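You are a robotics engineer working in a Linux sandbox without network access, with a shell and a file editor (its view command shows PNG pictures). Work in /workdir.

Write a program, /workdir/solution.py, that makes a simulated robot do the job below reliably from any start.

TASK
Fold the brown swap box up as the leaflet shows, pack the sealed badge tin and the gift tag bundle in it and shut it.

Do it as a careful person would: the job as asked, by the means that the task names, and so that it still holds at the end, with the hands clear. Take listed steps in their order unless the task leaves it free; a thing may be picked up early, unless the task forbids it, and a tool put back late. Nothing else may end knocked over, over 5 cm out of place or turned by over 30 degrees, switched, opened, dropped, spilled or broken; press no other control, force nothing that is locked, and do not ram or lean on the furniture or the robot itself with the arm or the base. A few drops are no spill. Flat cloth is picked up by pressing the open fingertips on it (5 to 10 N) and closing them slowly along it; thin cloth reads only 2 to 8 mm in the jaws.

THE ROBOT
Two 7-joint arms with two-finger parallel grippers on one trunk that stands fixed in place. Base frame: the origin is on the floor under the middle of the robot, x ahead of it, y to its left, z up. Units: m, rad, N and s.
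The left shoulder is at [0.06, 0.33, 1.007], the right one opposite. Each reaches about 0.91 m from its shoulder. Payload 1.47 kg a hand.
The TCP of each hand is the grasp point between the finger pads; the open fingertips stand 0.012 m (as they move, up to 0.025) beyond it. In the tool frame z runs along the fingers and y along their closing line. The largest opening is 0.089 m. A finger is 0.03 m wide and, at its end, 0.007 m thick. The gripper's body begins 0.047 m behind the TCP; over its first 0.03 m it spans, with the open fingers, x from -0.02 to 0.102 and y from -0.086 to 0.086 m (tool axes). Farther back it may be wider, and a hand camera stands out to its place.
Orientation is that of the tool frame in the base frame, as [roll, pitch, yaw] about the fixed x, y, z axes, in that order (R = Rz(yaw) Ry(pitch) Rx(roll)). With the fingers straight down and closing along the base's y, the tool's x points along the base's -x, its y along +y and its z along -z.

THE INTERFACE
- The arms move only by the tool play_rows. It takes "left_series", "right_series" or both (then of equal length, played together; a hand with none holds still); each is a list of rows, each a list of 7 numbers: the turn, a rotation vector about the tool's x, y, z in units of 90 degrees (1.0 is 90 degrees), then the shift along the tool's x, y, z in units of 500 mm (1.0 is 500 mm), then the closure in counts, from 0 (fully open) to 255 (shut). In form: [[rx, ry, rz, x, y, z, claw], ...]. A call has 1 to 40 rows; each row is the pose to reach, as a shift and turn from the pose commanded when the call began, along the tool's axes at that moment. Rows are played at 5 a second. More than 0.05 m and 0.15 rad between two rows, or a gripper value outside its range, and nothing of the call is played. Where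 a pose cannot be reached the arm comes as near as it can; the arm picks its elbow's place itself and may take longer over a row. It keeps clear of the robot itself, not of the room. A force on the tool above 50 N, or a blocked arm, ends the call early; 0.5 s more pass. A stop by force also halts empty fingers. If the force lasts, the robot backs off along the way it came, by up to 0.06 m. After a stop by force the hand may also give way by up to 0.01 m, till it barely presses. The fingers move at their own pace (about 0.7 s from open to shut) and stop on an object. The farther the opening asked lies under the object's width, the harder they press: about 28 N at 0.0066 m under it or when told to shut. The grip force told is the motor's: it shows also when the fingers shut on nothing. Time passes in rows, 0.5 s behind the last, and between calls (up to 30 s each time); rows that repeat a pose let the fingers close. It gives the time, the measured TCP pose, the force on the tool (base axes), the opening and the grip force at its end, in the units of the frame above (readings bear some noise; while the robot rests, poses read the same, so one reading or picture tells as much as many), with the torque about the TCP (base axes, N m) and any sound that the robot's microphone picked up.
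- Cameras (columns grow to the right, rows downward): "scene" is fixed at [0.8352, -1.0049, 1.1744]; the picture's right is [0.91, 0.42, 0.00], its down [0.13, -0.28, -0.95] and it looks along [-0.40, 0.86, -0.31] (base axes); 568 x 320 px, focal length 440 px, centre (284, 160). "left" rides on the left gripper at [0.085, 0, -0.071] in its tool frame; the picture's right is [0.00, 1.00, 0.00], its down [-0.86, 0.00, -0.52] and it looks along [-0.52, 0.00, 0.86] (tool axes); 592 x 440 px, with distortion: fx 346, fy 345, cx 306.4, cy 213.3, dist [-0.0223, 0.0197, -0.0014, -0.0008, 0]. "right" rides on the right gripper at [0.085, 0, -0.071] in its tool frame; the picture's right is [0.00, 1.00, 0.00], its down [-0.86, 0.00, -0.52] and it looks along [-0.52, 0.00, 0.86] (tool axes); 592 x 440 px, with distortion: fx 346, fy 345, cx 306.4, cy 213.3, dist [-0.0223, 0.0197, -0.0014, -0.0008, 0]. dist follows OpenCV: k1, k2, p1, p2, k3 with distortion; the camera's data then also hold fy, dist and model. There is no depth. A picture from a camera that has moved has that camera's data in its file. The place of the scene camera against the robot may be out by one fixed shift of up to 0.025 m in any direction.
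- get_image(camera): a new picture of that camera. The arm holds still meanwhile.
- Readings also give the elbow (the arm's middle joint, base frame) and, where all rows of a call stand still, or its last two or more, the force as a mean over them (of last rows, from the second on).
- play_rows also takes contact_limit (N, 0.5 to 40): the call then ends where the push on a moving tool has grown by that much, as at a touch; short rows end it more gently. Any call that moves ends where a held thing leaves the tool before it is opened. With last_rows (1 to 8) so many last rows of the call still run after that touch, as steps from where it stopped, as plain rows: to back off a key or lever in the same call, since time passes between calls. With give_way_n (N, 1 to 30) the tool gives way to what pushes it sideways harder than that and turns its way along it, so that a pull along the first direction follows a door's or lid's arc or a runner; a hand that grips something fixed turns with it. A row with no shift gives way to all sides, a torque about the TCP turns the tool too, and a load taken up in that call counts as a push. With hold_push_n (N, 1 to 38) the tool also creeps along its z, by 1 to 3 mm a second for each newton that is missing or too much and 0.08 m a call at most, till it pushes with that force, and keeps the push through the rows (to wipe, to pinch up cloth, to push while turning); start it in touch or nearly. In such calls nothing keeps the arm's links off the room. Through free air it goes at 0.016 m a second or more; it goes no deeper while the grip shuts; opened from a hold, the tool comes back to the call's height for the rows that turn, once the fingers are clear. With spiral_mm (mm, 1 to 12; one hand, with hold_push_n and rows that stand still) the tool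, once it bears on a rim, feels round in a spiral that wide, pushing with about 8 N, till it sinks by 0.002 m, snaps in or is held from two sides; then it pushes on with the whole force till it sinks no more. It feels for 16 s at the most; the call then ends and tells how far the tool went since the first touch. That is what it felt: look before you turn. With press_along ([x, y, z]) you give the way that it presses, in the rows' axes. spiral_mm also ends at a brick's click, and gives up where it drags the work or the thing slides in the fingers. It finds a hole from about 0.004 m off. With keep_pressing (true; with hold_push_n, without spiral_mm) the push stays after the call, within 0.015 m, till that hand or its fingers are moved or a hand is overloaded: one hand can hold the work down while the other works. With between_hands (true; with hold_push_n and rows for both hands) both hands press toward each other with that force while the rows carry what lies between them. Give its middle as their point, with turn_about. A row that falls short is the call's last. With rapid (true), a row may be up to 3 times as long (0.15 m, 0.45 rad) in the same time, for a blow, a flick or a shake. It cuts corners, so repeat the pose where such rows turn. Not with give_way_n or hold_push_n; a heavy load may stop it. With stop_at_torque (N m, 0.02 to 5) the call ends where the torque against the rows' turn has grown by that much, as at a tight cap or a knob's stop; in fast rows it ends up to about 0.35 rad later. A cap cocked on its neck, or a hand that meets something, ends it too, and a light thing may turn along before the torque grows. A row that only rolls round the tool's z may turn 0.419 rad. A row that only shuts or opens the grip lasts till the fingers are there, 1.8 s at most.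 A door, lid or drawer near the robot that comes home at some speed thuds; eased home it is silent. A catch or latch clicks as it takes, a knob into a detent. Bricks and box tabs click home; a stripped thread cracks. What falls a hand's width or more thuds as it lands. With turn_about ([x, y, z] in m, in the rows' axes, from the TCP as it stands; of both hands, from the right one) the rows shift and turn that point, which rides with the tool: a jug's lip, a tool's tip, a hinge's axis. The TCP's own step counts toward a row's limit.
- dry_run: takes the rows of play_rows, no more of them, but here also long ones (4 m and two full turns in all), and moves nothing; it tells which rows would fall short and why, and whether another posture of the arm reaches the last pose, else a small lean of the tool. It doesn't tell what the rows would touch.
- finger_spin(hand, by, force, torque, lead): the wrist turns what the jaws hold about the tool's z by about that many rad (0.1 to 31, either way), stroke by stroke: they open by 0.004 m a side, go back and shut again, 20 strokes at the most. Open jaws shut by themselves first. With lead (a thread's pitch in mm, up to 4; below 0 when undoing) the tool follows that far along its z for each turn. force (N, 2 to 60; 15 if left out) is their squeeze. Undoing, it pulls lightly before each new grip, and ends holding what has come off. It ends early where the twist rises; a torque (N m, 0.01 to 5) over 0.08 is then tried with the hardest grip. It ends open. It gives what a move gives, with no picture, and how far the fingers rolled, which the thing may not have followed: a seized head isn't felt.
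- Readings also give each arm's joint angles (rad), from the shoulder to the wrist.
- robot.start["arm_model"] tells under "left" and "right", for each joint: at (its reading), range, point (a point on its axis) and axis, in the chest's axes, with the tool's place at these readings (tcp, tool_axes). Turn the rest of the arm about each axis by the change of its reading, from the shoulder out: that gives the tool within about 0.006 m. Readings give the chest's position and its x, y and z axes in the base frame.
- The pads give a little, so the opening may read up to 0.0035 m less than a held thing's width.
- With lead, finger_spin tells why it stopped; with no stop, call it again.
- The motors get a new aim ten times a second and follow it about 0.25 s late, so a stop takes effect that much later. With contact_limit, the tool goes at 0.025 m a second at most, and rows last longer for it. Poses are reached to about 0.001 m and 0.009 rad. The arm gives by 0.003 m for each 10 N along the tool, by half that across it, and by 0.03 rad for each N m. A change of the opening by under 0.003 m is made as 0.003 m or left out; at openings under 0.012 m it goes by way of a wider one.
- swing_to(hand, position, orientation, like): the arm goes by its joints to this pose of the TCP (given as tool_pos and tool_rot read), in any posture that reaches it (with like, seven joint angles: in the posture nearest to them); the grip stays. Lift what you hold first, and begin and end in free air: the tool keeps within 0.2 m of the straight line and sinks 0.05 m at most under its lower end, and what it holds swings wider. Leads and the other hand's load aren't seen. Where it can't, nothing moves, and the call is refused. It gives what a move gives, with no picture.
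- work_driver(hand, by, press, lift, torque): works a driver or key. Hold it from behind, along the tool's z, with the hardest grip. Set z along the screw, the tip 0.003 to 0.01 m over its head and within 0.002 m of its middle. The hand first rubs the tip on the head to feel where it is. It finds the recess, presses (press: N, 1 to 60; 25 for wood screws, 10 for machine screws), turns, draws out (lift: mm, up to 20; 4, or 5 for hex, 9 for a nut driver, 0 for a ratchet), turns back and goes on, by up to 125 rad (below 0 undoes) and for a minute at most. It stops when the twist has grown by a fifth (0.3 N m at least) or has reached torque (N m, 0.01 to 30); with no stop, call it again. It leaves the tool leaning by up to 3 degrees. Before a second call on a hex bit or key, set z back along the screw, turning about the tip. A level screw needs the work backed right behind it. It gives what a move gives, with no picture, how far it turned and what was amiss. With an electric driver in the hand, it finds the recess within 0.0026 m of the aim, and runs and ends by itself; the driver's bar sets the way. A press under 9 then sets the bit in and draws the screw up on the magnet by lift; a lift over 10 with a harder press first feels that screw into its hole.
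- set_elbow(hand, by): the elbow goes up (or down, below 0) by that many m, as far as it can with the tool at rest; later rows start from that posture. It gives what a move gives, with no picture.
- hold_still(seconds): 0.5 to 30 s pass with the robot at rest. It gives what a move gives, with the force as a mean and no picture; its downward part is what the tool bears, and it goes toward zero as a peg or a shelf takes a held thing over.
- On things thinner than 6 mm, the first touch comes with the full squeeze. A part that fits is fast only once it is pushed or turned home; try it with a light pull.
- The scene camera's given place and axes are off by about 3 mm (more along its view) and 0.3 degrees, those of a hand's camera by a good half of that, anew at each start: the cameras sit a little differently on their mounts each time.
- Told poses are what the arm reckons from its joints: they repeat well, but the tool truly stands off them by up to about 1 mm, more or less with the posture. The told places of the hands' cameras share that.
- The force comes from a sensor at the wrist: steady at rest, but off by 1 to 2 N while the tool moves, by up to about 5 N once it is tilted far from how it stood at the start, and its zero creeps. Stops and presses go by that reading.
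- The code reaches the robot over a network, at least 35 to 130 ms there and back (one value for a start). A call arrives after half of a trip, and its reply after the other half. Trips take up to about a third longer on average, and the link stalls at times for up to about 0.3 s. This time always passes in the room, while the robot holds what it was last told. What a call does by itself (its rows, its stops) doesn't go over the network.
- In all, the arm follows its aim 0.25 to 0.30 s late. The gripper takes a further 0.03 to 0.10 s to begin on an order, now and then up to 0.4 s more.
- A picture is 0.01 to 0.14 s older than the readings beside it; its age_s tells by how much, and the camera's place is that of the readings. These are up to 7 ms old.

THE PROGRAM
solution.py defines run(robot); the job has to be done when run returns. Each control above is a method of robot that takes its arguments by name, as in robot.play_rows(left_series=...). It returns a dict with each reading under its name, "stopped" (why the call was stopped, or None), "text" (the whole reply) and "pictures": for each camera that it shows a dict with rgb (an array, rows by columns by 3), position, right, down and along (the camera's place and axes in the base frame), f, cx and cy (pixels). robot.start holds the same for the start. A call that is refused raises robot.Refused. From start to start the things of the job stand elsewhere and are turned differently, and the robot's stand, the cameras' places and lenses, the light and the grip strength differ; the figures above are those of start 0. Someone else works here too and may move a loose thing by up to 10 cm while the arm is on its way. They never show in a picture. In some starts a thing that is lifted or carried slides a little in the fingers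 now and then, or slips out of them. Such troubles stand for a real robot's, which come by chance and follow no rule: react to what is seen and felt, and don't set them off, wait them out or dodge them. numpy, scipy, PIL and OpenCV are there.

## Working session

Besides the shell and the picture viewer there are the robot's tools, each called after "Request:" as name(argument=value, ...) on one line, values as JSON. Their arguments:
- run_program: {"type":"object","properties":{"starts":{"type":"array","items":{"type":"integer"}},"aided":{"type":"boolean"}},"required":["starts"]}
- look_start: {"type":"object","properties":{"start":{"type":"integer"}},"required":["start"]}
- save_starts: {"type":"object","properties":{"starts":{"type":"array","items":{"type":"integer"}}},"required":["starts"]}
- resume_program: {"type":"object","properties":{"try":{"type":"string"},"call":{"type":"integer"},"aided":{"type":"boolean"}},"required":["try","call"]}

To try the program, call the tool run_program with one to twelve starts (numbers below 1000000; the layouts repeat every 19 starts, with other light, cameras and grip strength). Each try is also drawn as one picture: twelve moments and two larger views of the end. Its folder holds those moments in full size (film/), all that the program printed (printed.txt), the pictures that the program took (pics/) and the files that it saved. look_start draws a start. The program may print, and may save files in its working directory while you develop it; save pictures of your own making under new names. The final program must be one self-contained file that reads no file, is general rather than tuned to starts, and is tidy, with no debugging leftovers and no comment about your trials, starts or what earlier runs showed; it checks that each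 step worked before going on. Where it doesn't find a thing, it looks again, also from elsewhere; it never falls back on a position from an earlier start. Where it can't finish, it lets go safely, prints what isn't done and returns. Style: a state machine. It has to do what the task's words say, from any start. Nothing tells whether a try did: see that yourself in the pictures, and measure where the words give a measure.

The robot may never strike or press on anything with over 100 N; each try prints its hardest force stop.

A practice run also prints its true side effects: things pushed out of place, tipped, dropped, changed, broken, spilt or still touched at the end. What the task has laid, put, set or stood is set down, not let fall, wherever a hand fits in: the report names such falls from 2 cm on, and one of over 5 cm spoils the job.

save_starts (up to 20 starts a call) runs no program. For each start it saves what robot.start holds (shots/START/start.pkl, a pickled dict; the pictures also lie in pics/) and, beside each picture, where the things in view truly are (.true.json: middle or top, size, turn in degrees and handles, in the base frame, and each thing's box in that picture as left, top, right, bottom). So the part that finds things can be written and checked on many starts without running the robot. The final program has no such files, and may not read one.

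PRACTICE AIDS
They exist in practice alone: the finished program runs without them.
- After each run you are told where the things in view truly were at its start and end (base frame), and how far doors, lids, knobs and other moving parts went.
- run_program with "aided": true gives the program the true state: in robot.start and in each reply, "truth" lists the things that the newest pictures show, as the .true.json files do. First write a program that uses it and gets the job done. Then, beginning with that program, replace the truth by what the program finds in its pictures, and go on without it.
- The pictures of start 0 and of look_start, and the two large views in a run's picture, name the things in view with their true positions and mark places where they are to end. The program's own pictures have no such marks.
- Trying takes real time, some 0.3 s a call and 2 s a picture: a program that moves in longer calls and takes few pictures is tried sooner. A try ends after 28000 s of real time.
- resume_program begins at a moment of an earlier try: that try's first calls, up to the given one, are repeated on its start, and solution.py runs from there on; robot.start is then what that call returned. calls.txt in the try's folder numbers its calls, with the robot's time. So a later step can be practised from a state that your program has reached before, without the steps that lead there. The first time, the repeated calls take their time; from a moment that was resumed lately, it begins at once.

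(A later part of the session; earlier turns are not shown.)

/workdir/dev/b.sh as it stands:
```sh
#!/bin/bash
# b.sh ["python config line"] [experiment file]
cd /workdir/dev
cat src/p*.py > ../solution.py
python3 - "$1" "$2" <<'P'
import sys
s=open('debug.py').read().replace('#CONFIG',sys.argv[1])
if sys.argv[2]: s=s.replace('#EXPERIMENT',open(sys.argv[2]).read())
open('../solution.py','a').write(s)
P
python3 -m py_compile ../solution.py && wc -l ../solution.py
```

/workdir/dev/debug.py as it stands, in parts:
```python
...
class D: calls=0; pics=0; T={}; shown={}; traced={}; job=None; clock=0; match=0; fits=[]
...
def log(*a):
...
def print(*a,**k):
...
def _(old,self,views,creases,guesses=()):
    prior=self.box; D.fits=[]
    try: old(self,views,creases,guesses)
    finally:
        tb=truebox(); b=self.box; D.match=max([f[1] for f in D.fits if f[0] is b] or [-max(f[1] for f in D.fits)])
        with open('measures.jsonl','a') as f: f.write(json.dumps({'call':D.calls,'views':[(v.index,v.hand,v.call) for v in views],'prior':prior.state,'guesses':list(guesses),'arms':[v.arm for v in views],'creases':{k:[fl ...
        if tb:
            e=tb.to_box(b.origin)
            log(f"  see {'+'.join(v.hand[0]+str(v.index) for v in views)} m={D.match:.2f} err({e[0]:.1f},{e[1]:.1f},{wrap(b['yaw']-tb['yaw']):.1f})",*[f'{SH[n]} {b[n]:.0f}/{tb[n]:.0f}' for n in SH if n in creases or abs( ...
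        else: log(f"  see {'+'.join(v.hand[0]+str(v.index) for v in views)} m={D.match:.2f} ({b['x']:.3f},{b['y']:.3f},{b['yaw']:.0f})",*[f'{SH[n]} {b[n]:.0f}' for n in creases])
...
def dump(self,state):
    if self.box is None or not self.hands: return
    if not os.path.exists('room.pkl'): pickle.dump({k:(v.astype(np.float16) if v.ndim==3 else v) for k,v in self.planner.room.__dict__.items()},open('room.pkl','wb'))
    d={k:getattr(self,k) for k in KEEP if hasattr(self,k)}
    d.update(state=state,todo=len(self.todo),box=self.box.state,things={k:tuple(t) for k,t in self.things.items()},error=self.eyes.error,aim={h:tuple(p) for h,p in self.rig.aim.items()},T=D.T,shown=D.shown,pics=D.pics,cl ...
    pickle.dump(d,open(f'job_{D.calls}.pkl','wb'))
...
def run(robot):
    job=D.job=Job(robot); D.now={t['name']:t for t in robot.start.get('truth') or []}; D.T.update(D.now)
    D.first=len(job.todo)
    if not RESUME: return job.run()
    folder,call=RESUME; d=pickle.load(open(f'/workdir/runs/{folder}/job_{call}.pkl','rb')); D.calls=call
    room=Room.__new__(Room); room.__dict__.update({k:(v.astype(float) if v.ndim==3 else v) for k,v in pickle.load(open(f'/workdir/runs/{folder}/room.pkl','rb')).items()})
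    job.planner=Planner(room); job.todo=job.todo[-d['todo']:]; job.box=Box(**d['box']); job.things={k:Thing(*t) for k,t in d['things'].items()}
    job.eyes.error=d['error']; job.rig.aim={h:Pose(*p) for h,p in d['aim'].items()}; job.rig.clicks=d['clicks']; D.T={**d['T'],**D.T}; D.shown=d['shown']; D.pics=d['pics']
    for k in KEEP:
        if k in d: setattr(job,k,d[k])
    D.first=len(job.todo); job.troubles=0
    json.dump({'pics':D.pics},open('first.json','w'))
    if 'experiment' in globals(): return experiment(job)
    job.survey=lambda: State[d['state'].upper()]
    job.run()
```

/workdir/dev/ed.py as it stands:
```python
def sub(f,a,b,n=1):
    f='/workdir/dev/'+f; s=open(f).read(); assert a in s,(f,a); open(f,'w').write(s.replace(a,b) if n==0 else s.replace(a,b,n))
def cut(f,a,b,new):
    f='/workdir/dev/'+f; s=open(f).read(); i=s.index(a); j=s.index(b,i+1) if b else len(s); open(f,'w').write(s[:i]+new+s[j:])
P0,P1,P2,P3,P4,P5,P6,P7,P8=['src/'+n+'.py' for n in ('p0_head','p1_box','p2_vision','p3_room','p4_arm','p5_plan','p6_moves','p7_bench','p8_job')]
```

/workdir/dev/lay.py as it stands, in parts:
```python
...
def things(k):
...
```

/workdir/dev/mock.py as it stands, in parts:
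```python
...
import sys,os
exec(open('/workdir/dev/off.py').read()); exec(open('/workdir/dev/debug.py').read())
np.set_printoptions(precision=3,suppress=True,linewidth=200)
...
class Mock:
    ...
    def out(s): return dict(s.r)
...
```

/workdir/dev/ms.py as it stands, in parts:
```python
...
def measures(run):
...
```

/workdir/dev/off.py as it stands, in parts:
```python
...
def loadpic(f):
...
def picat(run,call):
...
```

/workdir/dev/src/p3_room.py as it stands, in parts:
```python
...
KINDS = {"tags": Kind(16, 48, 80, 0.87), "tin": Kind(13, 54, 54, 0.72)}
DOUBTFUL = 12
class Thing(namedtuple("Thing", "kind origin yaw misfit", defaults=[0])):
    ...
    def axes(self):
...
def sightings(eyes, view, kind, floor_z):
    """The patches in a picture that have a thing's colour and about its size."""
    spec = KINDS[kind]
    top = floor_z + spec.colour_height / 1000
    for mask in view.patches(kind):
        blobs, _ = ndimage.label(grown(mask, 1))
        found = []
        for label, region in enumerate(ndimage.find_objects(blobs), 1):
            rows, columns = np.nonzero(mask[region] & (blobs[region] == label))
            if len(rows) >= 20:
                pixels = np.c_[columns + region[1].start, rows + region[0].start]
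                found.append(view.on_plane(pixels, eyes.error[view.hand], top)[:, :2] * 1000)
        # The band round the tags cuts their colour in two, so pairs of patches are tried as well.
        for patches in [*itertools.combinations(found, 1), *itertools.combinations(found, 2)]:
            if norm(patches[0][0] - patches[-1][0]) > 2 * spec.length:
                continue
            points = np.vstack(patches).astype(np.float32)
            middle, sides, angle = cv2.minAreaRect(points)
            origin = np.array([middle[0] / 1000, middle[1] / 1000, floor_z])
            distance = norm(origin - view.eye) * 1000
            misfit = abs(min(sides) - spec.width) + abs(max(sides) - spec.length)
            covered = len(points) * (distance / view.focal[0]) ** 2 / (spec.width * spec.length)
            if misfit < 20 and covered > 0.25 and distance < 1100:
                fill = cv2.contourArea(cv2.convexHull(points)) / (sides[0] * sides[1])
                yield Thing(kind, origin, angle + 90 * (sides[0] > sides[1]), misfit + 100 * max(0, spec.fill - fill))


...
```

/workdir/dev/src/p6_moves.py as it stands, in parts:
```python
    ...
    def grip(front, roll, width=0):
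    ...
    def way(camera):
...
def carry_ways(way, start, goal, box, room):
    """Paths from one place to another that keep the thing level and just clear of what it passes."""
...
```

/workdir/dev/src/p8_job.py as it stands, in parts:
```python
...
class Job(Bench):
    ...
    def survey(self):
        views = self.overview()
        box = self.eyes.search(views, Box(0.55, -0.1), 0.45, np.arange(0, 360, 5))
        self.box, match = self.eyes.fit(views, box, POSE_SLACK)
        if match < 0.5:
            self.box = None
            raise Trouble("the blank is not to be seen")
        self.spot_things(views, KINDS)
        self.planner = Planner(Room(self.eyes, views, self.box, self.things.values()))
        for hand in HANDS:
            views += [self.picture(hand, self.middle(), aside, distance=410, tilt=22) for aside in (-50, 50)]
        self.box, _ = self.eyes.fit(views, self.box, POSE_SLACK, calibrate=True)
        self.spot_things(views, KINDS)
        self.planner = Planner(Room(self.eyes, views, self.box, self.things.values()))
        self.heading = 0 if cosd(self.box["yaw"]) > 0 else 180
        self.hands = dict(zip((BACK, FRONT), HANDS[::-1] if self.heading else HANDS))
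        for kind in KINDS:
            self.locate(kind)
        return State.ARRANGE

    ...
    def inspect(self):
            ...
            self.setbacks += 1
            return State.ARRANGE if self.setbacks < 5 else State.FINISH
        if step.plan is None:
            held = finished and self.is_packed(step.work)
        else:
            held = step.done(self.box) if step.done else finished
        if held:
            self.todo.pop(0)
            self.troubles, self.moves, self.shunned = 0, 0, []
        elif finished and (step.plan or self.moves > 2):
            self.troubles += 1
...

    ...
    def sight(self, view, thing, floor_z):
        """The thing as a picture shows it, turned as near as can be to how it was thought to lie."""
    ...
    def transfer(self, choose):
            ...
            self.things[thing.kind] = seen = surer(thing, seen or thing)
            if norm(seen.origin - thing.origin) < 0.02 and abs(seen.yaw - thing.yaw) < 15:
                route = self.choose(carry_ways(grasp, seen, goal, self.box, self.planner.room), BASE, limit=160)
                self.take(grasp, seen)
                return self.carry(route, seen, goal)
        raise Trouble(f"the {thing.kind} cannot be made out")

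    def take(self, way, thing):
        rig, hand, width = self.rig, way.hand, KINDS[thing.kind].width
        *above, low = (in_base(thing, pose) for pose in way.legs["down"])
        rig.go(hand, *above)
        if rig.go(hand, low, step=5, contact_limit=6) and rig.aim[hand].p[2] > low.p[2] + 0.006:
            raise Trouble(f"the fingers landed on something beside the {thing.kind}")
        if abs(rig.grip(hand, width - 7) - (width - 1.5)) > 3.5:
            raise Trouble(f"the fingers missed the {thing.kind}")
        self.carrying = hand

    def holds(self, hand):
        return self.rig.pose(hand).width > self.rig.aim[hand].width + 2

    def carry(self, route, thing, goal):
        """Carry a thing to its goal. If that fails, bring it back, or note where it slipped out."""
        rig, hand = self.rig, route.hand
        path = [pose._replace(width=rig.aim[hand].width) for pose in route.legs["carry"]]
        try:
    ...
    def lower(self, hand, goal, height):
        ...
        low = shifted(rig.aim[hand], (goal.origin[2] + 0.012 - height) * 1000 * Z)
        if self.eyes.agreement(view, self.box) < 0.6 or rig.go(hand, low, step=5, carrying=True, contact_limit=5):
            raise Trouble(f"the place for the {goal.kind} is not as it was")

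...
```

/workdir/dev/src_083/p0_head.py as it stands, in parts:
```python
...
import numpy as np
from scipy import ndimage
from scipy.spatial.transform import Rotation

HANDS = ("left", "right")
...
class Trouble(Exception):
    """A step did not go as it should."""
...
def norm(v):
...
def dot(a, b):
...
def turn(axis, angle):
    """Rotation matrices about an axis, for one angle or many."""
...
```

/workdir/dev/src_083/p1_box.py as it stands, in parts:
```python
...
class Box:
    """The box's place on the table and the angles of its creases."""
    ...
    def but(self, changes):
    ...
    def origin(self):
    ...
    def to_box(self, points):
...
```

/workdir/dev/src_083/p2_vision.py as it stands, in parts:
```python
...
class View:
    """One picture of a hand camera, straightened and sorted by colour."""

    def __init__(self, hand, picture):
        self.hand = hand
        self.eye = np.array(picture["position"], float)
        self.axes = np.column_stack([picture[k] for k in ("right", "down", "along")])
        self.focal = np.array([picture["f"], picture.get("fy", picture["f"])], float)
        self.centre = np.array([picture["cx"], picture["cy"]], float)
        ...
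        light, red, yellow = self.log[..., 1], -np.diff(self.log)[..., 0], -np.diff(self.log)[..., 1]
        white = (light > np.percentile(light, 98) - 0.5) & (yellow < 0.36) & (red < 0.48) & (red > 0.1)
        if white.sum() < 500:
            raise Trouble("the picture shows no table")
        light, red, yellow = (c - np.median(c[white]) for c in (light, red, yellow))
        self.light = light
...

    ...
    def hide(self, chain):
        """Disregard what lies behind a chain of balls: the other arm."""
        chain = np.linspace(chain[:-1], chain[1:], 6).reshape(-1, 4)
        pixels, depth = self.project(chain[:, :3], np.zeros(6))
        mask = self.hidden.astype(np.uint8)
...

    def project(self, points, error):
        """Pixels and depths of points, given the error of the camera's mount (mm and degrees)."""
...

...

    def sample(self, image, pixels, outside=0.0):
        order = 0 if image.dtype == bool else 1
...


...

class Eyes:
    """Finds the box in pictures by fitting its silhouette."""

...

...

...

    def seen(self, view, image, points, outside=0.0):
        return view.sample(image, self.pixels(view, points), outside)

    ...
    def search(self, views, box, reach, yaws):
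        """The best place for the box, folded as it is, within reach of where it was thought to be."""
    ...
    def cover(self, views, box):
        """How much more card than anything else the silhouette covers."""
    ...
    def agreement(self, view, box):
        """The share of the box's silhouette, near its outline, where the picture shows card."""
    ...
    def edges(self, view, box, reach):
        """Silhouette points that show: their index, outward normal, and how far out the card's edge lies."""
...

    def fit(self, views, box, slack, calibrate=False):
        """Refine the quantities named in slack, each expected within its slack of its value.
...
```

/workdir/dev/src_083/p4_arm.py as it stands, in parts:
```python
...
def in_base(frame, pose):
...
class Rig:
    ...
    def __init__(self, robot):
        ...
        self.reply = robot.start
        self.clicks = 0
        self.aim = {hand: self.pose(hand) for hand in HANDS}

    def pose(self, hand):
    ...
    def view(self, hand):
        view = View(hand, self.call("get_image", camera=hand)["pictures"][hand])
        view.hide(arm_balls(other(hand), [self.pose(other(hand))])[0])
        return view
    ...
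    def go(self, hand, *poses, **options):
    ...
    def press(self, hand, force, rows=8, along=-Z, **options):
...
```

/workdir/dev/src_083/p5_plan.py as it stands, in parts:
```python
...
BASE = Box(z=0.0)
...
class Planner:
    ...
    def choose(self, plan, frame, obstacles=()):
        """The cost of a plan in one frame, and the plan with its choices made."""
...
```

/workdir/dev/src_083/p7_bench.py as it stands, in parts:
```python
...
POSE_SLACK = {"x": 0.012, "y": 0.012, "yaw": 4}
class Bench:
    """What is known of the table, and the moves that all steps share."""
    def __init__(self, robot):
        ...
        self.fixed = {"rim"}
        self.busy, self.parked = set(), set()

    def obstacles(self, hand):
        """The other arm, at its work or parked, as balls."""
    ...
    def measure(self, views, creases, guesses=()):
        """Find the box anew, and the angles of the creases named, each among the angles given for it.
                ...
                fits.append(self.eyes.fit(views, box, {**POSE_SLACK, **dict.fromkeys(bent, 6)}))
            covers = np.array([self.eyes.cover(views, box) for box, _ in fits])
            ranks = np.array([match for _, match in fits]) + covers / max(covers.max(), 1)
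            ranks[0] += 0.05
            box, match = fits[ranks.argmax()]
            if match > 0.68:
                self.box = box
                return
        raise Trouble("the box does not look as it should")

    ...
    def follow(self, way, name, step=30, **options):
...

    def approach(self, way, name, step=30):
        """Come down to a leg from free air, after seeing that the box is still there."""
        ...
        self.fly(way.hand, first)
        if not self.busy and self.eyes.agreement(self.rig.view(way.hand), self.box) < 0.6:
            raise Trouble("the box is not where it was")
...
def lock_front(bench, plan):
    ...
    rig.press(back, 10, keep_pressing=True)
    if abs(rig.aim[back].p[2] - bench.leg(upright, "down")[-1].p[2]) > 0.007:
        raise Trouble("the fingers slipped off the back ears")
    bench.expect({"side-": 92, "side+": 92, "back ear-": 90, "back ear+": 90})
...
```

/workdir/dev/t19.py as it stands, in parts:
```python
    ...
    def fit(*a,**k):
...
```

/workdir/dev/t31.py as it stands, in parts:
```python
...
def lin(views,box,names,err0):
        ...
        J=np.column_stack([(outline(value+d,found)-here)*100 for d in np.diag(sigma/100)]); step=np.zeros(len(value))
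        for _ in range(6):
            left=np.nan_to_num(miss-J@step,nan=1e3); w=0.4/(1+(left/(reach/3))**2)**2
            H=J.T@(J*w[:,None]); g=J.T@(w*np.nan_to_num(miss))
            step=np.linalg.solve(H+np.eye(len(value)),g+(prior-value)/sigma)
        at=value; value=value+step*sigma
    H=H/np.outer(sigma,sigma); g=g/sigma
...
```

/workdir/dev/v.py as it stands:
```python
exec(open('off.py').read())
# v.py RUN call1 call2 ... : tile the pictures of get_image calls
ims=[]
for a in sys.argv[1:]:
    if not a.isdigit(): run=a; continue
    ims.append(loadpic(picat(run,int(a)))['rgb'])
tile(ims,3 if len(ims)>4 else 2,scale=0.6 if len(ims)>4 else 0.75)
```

```bash
cd /workdir/runs; awk '$1>=141 && $1<=146' 084_start54/trace.txt | cut -c1-150; echo; awk '$1>=251 && $1<=272' 084_start38/trace.txt | cut -c1-150; echo; grep -h -m1 -B1 -A3 "hold_pu=28" 079_start2[679]/trace.txt 084_start4[24]/trace.txt 084_start55/trace.txt| cut -c1-140; head -12 084_start42/log.txt | cut -c1-140; cd ../dev; python3 v.py 084_start42 18 084_start54 141
```

```text
142 play  R[-172,30,37] w85 F[0,0,0]  
143 play contact=6 R[-172,29,14] w85 F[0,0,0]  
144 play  R[-172,29,4] w41 F[0,0,0]  
145 play  R[-172,29,7] w63 F[0,0,0]  
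146 play  R[-172,29,62] w63 F[0,0,-1]  

251 play  L[0,71,61] w64 F[0,0,0] r[49,-71,19] w15 F[1,0,4] S-=88 S+=88 BE-=80 BE+=79 
252 play  L[-51,-78,57] w0 F[0,0,0] r[49,-70,18] w15 F[1,0,3]  
253 play  L[-51,-78,51] w0 F[-4,1,6] r[49,-70,18] w15 F[1,0,3]  
254 play hold_pu=28 keep_pr=True L[-52,-78,48] w0 F[-13,7,28] r[48,-72,17] w15 F[2,-2,1] WT=76 IW=94 
255 play  l[-51,-77,48] w0 F[-12,7,28] R[48,-71,17] w14 F[4,0,0]  
256 play  l[-51,-77,48] w0 F[-1,2,27] R[42,-71,17] w15 F[-1,-3,1]  @(568, -81, -15) 
257 play  l[-51,-77,48] w0 F[-2,2,27] R[42,-71,17] w14 F[-1,-2,1]  
258 play  l[-51,-77,48] w0 F[-1,2,28] R[42,-71,17] w15 F[-1,-4,2]  
259 play  l[-51,-77,48] w0 F[-2,2,28] R[42,-71,17] w14 F[2,-1,0] IW=96 
260 play  l[-51,-77,48] w0 F[-1,2,28] R[42,-71,17] w14 F[0,-3,2]  
261 play  l[-51,-77,48] w0 F[-2,2,28] R[42,-71,17] w14 F[-1,-3,1] WT=74 
262 play  l[-51,-77,48] w0 F[-2,2,28] R[42,-71,17] w14 F[0,-3,1]  
263 play  l[-51,-77,48] w0 F[-2,2,28] R[42,-71,17] w14 F[-1,-2,1]  
264 play  l[-51,-77,48] w0 F[-2,2,28] R[42,-71,17] w15 F[-1,-3,2]  
265 play  l[-51,-77,49] w0 F[-2,3,28] R[42,-72,17] w11 F[1,-3,0] WT=70 IW=107 
266 play  l[-51,-77,49] w0 F[-2,3,28] R[42,-71,17] w14 F[0,-3,1]  
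267 play  l[-51,-77,49] w0 F[-2,3,28] R[42,-69,17] w30 F[0,0,0]  
268 play  L[-50,-75,68] w0 F[0,0,1] r[48,-67,18] w30 F[0,0,2] FW=88 WT=61 IW=90 @(563, -80, -16) 
269 play  R[44,-62,57] w31 F[0,0,0] S-=86 S+=86 WT=55 IW=84 BW=2 @(564, -87, -15) 
270 play  R[21,-64,117] w30 F[0,-1,0] FW=86 WT=52 IW=80 @(571, -96, -13) 
271 swin  R[-190,-521,292] w30 F[0,0,1] S-=72 S+=72 FE-=83 FE+=83 FW=51 WT=42 IW=62 BW=0 @(578, -99, -14) 
272 play  R[-189,-521,305] w89 F[0,0,0]  

295 play  L[-49,-78,53] w0 F[-3,3,8] r[50,-71,19] w14 F[2,-1,4]  
296 play hold_pu=28 keep_pr=True L[-49,-79,49] w0 F[-10,8,28] r[50,-74,18] w14 F[2,-3,2] FW=89 WT=72 IW=102 
297 play  l[-48,-77,49] w0 F[-10,9,27] R[50,-74,17] w10 F[4,-2,2] IW=107 
298 play  l[-48,-78,49] w0 F[-8,7,27] R[48,-72,16] w14 F[2,-4,-1] WT=82 IW=97 
299 play  l[-49,-80,48] w0 F[-7,4,27] R[47,-69,18] w30 F[0,-1,0]  @(575, -35, -8) 
--
298 play  L[-52,-77,53] w0 F[-3,4,12] r[49,-70,25] w15 F[0,-1,9]  
299 play hold_pu=28 keep_pr=True L[-51,-79,52] w0 F[-9,6,27] r[50,-71,24] w15 F[1,-2,8] WT=26 IW=134 
300 play  l[-52,-78,52] w0 F[-8,6,27] R[50,-71,24] w13 F[2,-1,7] WT=32 IW=132 
301 play  l[-52,-79,51] w0 F[-8,6,29] R[46,-70,17] w16 F[0,0,1] WT=34 IW=130 @(540, 118, 8) 
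302 play  l[-51,-78,51] w0 F[-8,7,29] R[46,-72,18] w12 F[1,-1,2] WT=43 IW=128 BW=-2 
--
274 play  L[-51,-77,52] w0 F[-3,2,7] r[48,-71,20] w14 F[1,-2,4]  
275 play hold_pu=28 keep_pr=True L[-50,-77,49] w0 F[-12,7,29] r[47,-72,18] w14 F[2,-2,0] FW=89 WT=73 IW=99 
276 play  l[-50,-76,49] w0 F[-11,7,28] R[47,-74,17] w10 F[2,-3,1] IW=107 
277 play  l[-50,-77,48] w0 F[-9,5,27] R[45,-72,16] w14 F[-1,-4,-2] WT=82 IW=97 
278 play  l[-50,-78,48] w0 F[-7,3,26] R[45,-71,17] w30 F[0,-1,-1]  
--
329 play  l[-51,-71,22] w15 F[0,2,7] R[50,-78,52] w0 F[5,2,11]  
330 play hold_pu=28 keep_pr=True l[-50,-72,19] w14 F[-1,1,2] R[50,-78,51] w0 F[11,4,28] WT=43 IW=125 
331 play  L[-49,-74,17] w9 F[-3,0,0] r[50,-77,49] w0 F[10,5,28] S-=90 S+=90 WT=62 IW=118 
332 play  L[-47,-71,16] w15 F[2,-1,0] r[50,-76,48] w0 F[8,4,27] S-=88 S+=88 FW=89 WT=77 IW=92 @(486, -221, -180) 
333 play  L[-47,-74,16] w10 F[2,-2,0] r[50,-76,48] w0 F[6,5,26] WT=73 IW=107 
--
305 play  l[-46,-70,20] w15 F[-2,0,4] R[54,-77,53] w0 F[6,2,11]  
306 play hold_pu=28 keep_pr=True l[-46,-71,19] w15 F[-2,-1,2] R[54,-77,52] w0 F[12,4,28] WT=40 IW=126 
307 play  L[-46,-73,18] w10 F[-3,-1,2] r[54,-76,51] w0 F[11,5,27] WT=55 IW=123 
308 play  L[-44,-72,16] w14 F[-2,-1,0] r[53,-76,49] w0 F[12,6,28] S-=88 S+=88 FW=89 WT=74 IW=98 
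309 play  L[-44,-73,16] w10 F[-3,-1,-1] r[53,-75,49] w0 F[12,7,28] IW=107 
--
292 play  L[-52,-77,52] w0 F[-3,2,9] r[47,-71,19] w15 F[1,0,3]  
293 play hold_pu=28 keep_pr=True L[-52,-78,51] w0 F[-8,5,28] r[47,-72,18] w15 F[2,-2,2] WT=51 IW=118 
294 play  l[-52,-75,49] w0 F[-8,8,28] R[47,-73,17] w9 F[2,-2,3] S-=89 S+=89 WT=66 IW=114 
295 play  l[-52,-77,49] w0 F[-9,7,29] R[44,-72,15] w14 F[0,-3,-2] WT=71 IW=107 BW=-2 
296 play  l[-52,-75,48] w0 F[-5,6,27] R[44,-73,15] w10 F[2,-3,0] WT=74 @(517, 117, 2) 
[14] survey m=1.00 (0.500,-0.249,116) [ 0.4 -0.3]
[14]   transfer tags right tilt 0 cost 8.3 [ 0.523 -0.057] 197 -> [ 0.66 -0.45] 120 (0s)
[18]     sight ([-0.0, 0.0], 0, 1)
[21]    !! stopped in row 1 (right hand): the force on the tool passed its limit at 50 N (the readings are from after the stop); the command
Trying to fold the left side up: stopped in row 1 (right hand): the force on the tool passed its limit at 50 N (the readings are from after 
[21] == recover 
[30]   see r8+l9 m=0.99 err(0.4,0.0,-0.2)
[30]   transfer tags right tilt 0 cost 8.4 [ 0.497 -0.051] 197 -> [ 0.66 -0.45] 120 (0s)
[35]     sight ([-0.0, -0.0], -1, 1)
[40]     sight ([1.0, 1.0], 1, 2)
[45]     done
[52]   see r12+l13 m=0.99 err(0.5,0.2,-0.2)
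```

View /workdir/pics/s.png

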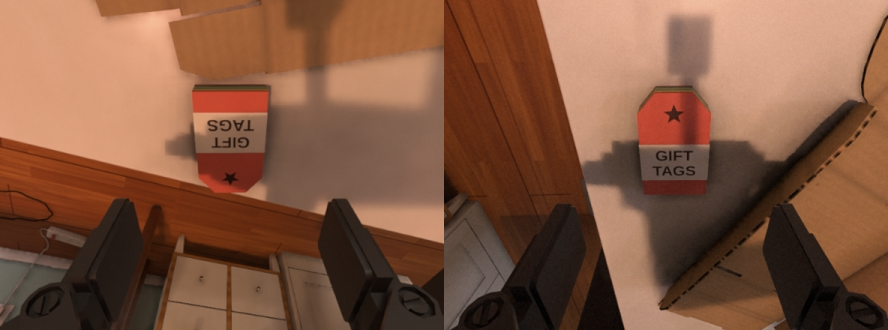

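```bash
cd /workdir/dev; python3 - <<'P'
exec(open('ed.py').read())
sub(P0,'from scipy import ndimage\n','from scipy import linalg, ndimage\n')
# white reference
sub(P2,'''    """One picture of a hand camera, straightened and sorted by colour."""

    def __init__(self, hand, picture):
''','''    """One picture of a hand camera, straightened and sorted by colour.

    tint is how red and how yellow that camera has shown the table so far, or None.
    """

    def __init__(self, hand, picture, tint=None):
''')
cut(P2,'''        white = (light > np.percentile''','''        light, red, yellow = (c - np.median''','''        (usual_red, usual_yellow), reach = (tint, 0.08) if tint else ((0.29, 0.19), 0.17)
        white = (np.abs(red - usual_red) < reach) & (np.abs(yellow - usual_yellow) < reach) & (light > 3.6)
        if white.sum() < 800:
            raise Trouble("the picture shows no table")
        white &= light > np.percentile(light[white], 95) - 0.5
        self.tint = np.median(red[white]), np.median(yellow[white])
''')
sub(P2,"pixels, depth = self.project(chain[:, :3], np.zeros(6))","pixels, depth = self.project(chain[:, :3])")
cut(P2,'''    def project(self, points, error):''','''    def sample(''','''    def corrected(self, error):
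        """The picture with its camera's place put right by three shifts (mm) and three turns (degrees)."""
        view = copy.copy(self)
        view.eye, view.axes = self.eye + self.axes @ error[:3] / 1000, self.axes @ turn(error[3:], 1.0)
        return view

    def project(self, points):
        """Pixels and depths of points."""
        local = (points - self.eye) @ self.axes
        depth = local[..., 2]
        return local[..., :2] / np.maximum(depth, 0.02)[..., None] * self.focal + self.centre, depth

    def on_plane(self, pixels, z):
        """The points at height z that these pixels show."""
        rays = np.c_[(pixels - self.centre) / self.focal, np.ones(len(pixels))] @ self.axes.T
        return self.eye + rays * (z - self.eye[2]) / np.minimum(rays[:, 2:], -1e-3)

''')
cut(P2,'''class Eyes:''','''    def seen(self''','''Fit = namedtuple("Fit", "box match error doubt")


class Eyes:
    """Finds the box in pictures by fitting its silhouette, and learns how the cameras sit on their mounts."""

    BLUR_SHIFT = 0.2
    MOUNT_SLACK = (1.5, 1.5, 2, 0.17, 0.17, 0.17)
    POSTURE_SLACK = (1.2, 1.2, 1.2, 0.1, 0.1, 0.1)

    def __init__(self):
        self.error = {hand: np.zeros(6) for hand in HANDS}
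        self.doubt = np.diag(np.square(self.MOUNT_SLACK * len(HANDS)))

    def mounted(self, view):
        return view.corrected(self.error[view.hand])

    def pixels(self, view, points):
        return self.mounted(view).project(points)[0]

''')
cut(P2,'''    def fit(self, views, box, slack''',None,'''    def fit(self, views, box, slack):
        """Refine the quantities named in slack, each expected within its slack of its value.

        The cameras' mounts and each picture's own place are refined along with them. match is the
        share of the box's outline that the pictures bear out.
        """
        scale = linalg.block_diag(np.diag(list(slack.values())), np.linalg.cholesky(self.doubt),
                                  np.diag(self.POSTURE_SLACK * len(views)))
        mounts = slice(len(slack), len(slack) + len(self.doubt))

        def unpack(value):
            change = scale @ value
            errors = dict(zip(HANDS, change[mounts].reshape(-1, 6)))
            placed = [v.corrected(errors[v.hand] + own) for v, own in zip(views, change[mounts.stop:].reshape(-1, 6))]
            return box.but({name: box[name] + by for name, by in zip(slack, change)}), placed, errors

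        def outline(value, found):
            guess, placed, _ = unpack(value)
            cloud = guess.cloud()
            return np.concatenate([dot(self.pixels(v, cloud[i]), normal) for v, (i, normal, _) in zip(placed, found)])

        value, identity = np.zeros(len(scale)), np.eye(len(scale))
        for reach in (16, 12, 8, 5, 3, 3):
            guess, placed, _ = unpack(value)
            found = [self.edges(v, guess, reach) for v in placed]
            miss = np.concatenate([f[2] for f in found])
            here = outline(value, found)
            J = np.column_stack([(outline(value + d / 100, found) - here) * 100 for d in identity])
            step = np.zeros(len(value))
            for _ in range(6):
                left = np.nan_to_num(miss - J @ step, nan=1e3)
                weight = 0.4 / (1 + (left / (reach / 3)) ** 2) ** 2
                H = J.T @ (J * weight[:, None]) + identity
                step = np.linalg.solve(H, J.T @ (weight * np.nan_to_num(miss)) - value)
            value = value + step
        guess, _, errors = unpack(value)
        return Fit(guess, np.clip(2 - np.abs(left) / 1.5, 0, 1).sum() / max(len(left), 60),
                   {hand: self.error[hand] + errors[hand] for hand in HANDS},
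                   (scale @ np.linalg.solve(H, scale.T))[mounts, mounts])

    def learn(self, fit):
        """Keep what a good fit of several pictures tells about the cameras' mounts."""
        if fit.match > 0.88:
            self.error, self.doubt = fit.error, fit.doubt
''')
sub(P3,"view.on_plane(pixels, eyes.error[view.hand], top)","eyes.mounted(view).on_plane(pixels, top)")
sub(P4,'''        self.clicks = 0
''','''        self.clicks = 0
        self.tints = {}
''')
sub(P4,'''["pictures"][hand])
''','''["pictures"][hand], self.tints.get(hand))
        self.tints.setdefault(hand, view.tint)
''')
sub(P7,'''            covers = np.array([self.eyes.cover(views, box) for box, _ in fits])
            ranks = np.array([match for _, match in fits]) + covers / max(covers.max(), 1)
            ranks[0] += 0.05
            box, match = fits[ranks.argmax()]
            if match > 0.68:
                self.box = box
                return
''','''            covers = np.array([self.eyes.cover(views, fit.box) for fit in fits])
            ranks = np.array([fit.match for fit in fits]) + covers / max(covers.max(), 1)
            ranks[0] += 0.05
            best = fits[ranks.argmax()]
            if best.match > 0.68:
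                self.box = best.box
                if len(views) > 1:
                    self.eyes.learn(best)
                return
''')
sub(P8,'''        self.box, match = self.eyes.fit(views, box, POSE_SLACK)
        if match < 0.5:
            self.box = None
            raise Trouble("the blank is not to be seen")
''','''        fit = self.eyes.fit(views, box, POSE_SLACK)
        if fit.match < 0.5:
            raise Trouble("the blank is not to be seen")
        self.box = fit.box
''')
sub(P8,'''        self.box, _ = self.eyes.fit(views, self.box, POSE_SLACK, calibrate=True)
''','''        fit = self.eyes.fit(views, self.box, POSE_SLACK)
        self.box = fit.box
        self.eyes.learn(fit)
''')
# a check that a closer measurement has refuted is not trusted again
sub(P7,'''        self.busy, self.parked = set(), set()
''','''        self.busy, self.parked = set(), set()
        self.last_alarm = None
''')
sub(P7,'''    def approach(self, way, name, step=30):''','''    def is_in_place(self, view):
        """Whether a picture shows the box where it should be. An alarm that has proved false is not raised twice."""
        refuted = self.last_alarm is not None and norm(self.last_alarm - self.box.origin) < 0.004
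        moved = not refuted and self.eyes.agreement(view, self.box) < 0.6
        if moved:
            self.last_alarm = self.box.origin
        return not moved

    def approach(self, way, name, step=30):''')
sub(P7,"if not self.busy and self.eyes.agreement(self.rig.view(way.hand), self.box) < 0.6:","if not self.busy and not self.is_in_place(self.rig.view(way.hand)):")
sub(P8,"if self.eyes.agreement(view, self.box) < 0.6 or rig.go(","if not self.is_in_place(view) or rig.go(")
sub(P8,'''            self.troubles, self.moves, self.shunned = 0, 0, []
''','''            self.troubles, self.moves, self.shunned, self.last_alarm = 0, 0, [], None
''')
sub(P7,'''.p[2]) > 0.007:
        raise Trouble("the fingers slipped''','''.p[2]) > 0.013:
        raise Trouble("the fingers slipped''')
sub(P7,'''    for _ in range(6):
        if rig.clicks == clicks:
            bench.follow(roll, "tight")
            bench.follow(roll, "loose")
''','''    for cycle in range(6):
        if rig.clicks > clicks:
            break
        bench.follow(roll, "tight")
        if cycle > 1 and rig.pose(front).width > 12.5:
            # The tabs stick on the floor short of their slots: ease off, so that the pinch can draw them on.
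            rig.press(back, 8, keep_pressing=True)
            rig.press(back, 28, keep_pressing=True)
        bench.follow(roll, "loose")
''')
cut(P8,'''            if norm(seen.origin - thing.origin) < 0.02 and''','''        if abs(rig.grip(hand, width - 7)''','''            if norm(seen.origin - thing.origin) < 0.02 and abs(seen.yaw - thing.yaw) < 15:
                route = self.choose(carry_ways(grasp, seen, goal, self.box, self.planner.room), BASE, limit=160)
                if self.reach_for(grasp, seen):
                    self.take(grasp, seen)
                    return self.carry(route, seen, goal)
        raise Trouble(f"the {thing.kind} cannot be made out")

    def reach_for(self, way, thing):
        """Come down to just above a thing. Returns False if it is then seen to have been moved."""
        self.rig.go(way.hand, *(in_base(thing, pose) for pose in way.legs["down"][:-1]))
        seen = self.sight(self.rig.view(way.hand), thing, thing.origin[2])
        moved = seen and seen.misfit < DOUBTFUL and (norm(seen.origin - thing.origin) > 0.009
                                                     or abs(seen.yaw - thing.yaw) > 15)
        if moved:
            self.things[thing.kind] = seen
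        return not moved

    def take(self, way, thing):
        rig, hand, width = self.rig, way.hand, KINDS[thing.kind].width
        low = in_base(thing, way.legs["down"][-1])
        if rig.go(hand, low, step=5, contact_limit=6) and rig.aim[hand].p[2] > low.p[2] + 0.002:
            raise Trouble(f"the fingers landed on something beside the {thing.kind}")
''')
sub('debug.py',"D.match=max([f[1] for f in D.fits if f[0] is b] or [-max(f[1] for f in D.fits)])","D.match=max([f[1] for f in D.fits if f[0] is b] or [-max([f[1] for f in D.fits] or [0])])")
sub('debug.py',"error=self.eyes.error,aim=","error=self.eyes.error,doubt=self.eyes.doubt,tints=self.rig.tints,aim=")
sub('debug.py',"job.eyes.error=d['error'];","job.eyes.error=d['error']; job.eyes.doubt=d.get('doubt',job.eyes.doubt/4); job.rig.tints=d.get('tints',{});")
P
grep -n "fit\b\|\.error\|project\|on_plane" mock.py t19.py | head; cat > t33.py <<'P'
# re-run survey fit and all measures of runs with the present source, with running calibration
exec(open('/workdir/dev/ms.py').read().split("if __name__")[0])
from multiprocessing import Pool
def one(run):
    M=measures(run); d=f'/workdir/runs/{run}'
    fs=[f for f in sorted(glob.glob(d+'/pics/*.png'),key=lambda f:int(f.split('/')[-1].split('_')[0])) if 'scene' not in f and not f.split('/')[-1].startswith('000_')]
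    tints={}
    def load(f):
        h=f[:-4].split('_')[-1]; v=View(h,loadpic(f),tints.get(h)); tints.setdefault(h,v.tint); return v
    b=Bench.__new__(Bench); b.eyes=Eyes(); V=[load(f) for f in fs[:6]]
    m=re.search(r'survey m=\S+ \((\S+),(\S+),(\S+)\)',open(d+'/log.txt').read())
    b.eyes.learn(b.eyes.fit(V,Box(*map(float,m.groups())),POSE_SLACK))
    bad=[]
    for f in fs:
        try: v=load(f)
        except Trouble: bad.append(f[-14:]); continue
    E=[];O=[];ms=[];odd=[];t0=time.process_time()
    old=b.eyes.fit; fits=[]
    b.eyes.fit=lambda *a: (fits.append(old(*a)),fits[-1])[1]
    for m in M[:45]:
        V=[load(f) for f in m['files']]
        for v,a in zip(V,m['arms']): v.hide(np.array(a))
        b.box=Box(**m['prior']); b.fixed=set(m['fixed']); fits.clear()
        try: b.measure(V,{k:np.array(v) for k,v in m['creases'].items()},m['guesses'])
        except Trouble: odd.append((m['call'],'lost')); continue
        ms.append([f.match for f in fits if f.box is b.box][0])
        t=Box(**m['truth']); g=Box(**m['got']); E.append(norm(t.to_box(b.box.origin))); O.append(norm(t.to_box(g.origin)))
        odd+=[(m['call'],n,round(b.box[n]),round(g[n]),round(t[n])) for n in m['creases'] if abs(b.box[n]-t[n])>abs(g[n]-t[n])+6]
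    return f'{run} old {np.round(np.percentile(O,[50,90,100]),1)} new {np.round(np.percentile(E,[50,90,100]),1)} m {np.round(np.percentile(ms,[0,10]),2)} {(time.process_time()-t0)/len(E):.1f}s {bad} {odd}'
if __name__=='__main__':
    runs=[r.split('/')[-1] for a in sys.argv[1:] for r in sorted(glob.glob('../runs/'+a))]
    with Pool(2) as p: print('\n'.join(p.map(one,runs,1)))
P
time OMP_NUM_THREADS=1 OPENBLAS_NUM_THREADS=1 python3 t33.py '084_*' 079_start19 079_start32
```

```text
t19.py:7:    f=e.fit
t19.py:8:    def fit(*a,**k):
t19.py:10:    e.fit=fit
084_start37 old [3.3 4.2 5.1] new [1.5 2.  3.1] m [0.97 0.97] 0.3s [] []
084_start38 old [1.  1.7 7.8] new [1.1 1.7 7.7] m [0.86 0.9 ] 0.4s [] []
084_start39 old [2.3 3.3 3.7] new [2.4 2.8 3.2] m [0.91 0.93] 0.4s [] []
084_start42 old [1.  1.5 1.9] new [1.2 1.9 2.5] m [0.94 0.97] 0.4s [] []
084_start44 old [2.  2.9 3.4] new [1.6 2.1 2.9] m [0.94 0.96] 0.4s [] []
084_start47 old [1.  1.1 1.1] new [1.5 1.5 1.6] m [0.98 0.98] 0.4s [] []
084_start54 old [1.5 3.4 6.1] new [1.6 2.7 3.8] m [0.78 0.92] 0.3s [] []
084_start55 old [2.2 3.3 3.7] new [2.4 3.5 3.8] m [0.94 0.97] 0.4s [] []
079_start19 old [3.3 4.8 5.2] new [1.9 4.1 4.5] m [0.96 0.97] 0.3s [] [(272, 'lost'), (301, 'lost')]
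079_start32 old [1.1 2.7 3.1] new [1.1 1.8 1.9] m [0.94 0.96] 0.4s [] []
real	1m21.990s
user	2m30.806s
sys	0m0.922s
```

```bash
cd /workdir/dev; python3 - <<'P'
exec(open('/workdir/dev/ms.py').read().split("if __name__")[0])
M=measures('084_start47'); m=[m for m in M if m['call']==78][0]; f=picat('084_start47',82)
for tint in (None,View('left',loadpic(m['files'][0])).tint):
    v=View('left',loadpic(f),tint); print(np.round(v.tint,2),Eyes().agreement(v,Box(**m['got'])))
P
./b.sh ""; python3 mock.py 078_start14 2>&1 | tail -3
```

```text
[0.3  0.19] 0.9990668663900008
[0.3  0.19] 0.9990668434752713
2447 ../solution.py
[506] == finish 
The box is folded, packed and shut.
cpu 33.88623237609863
```

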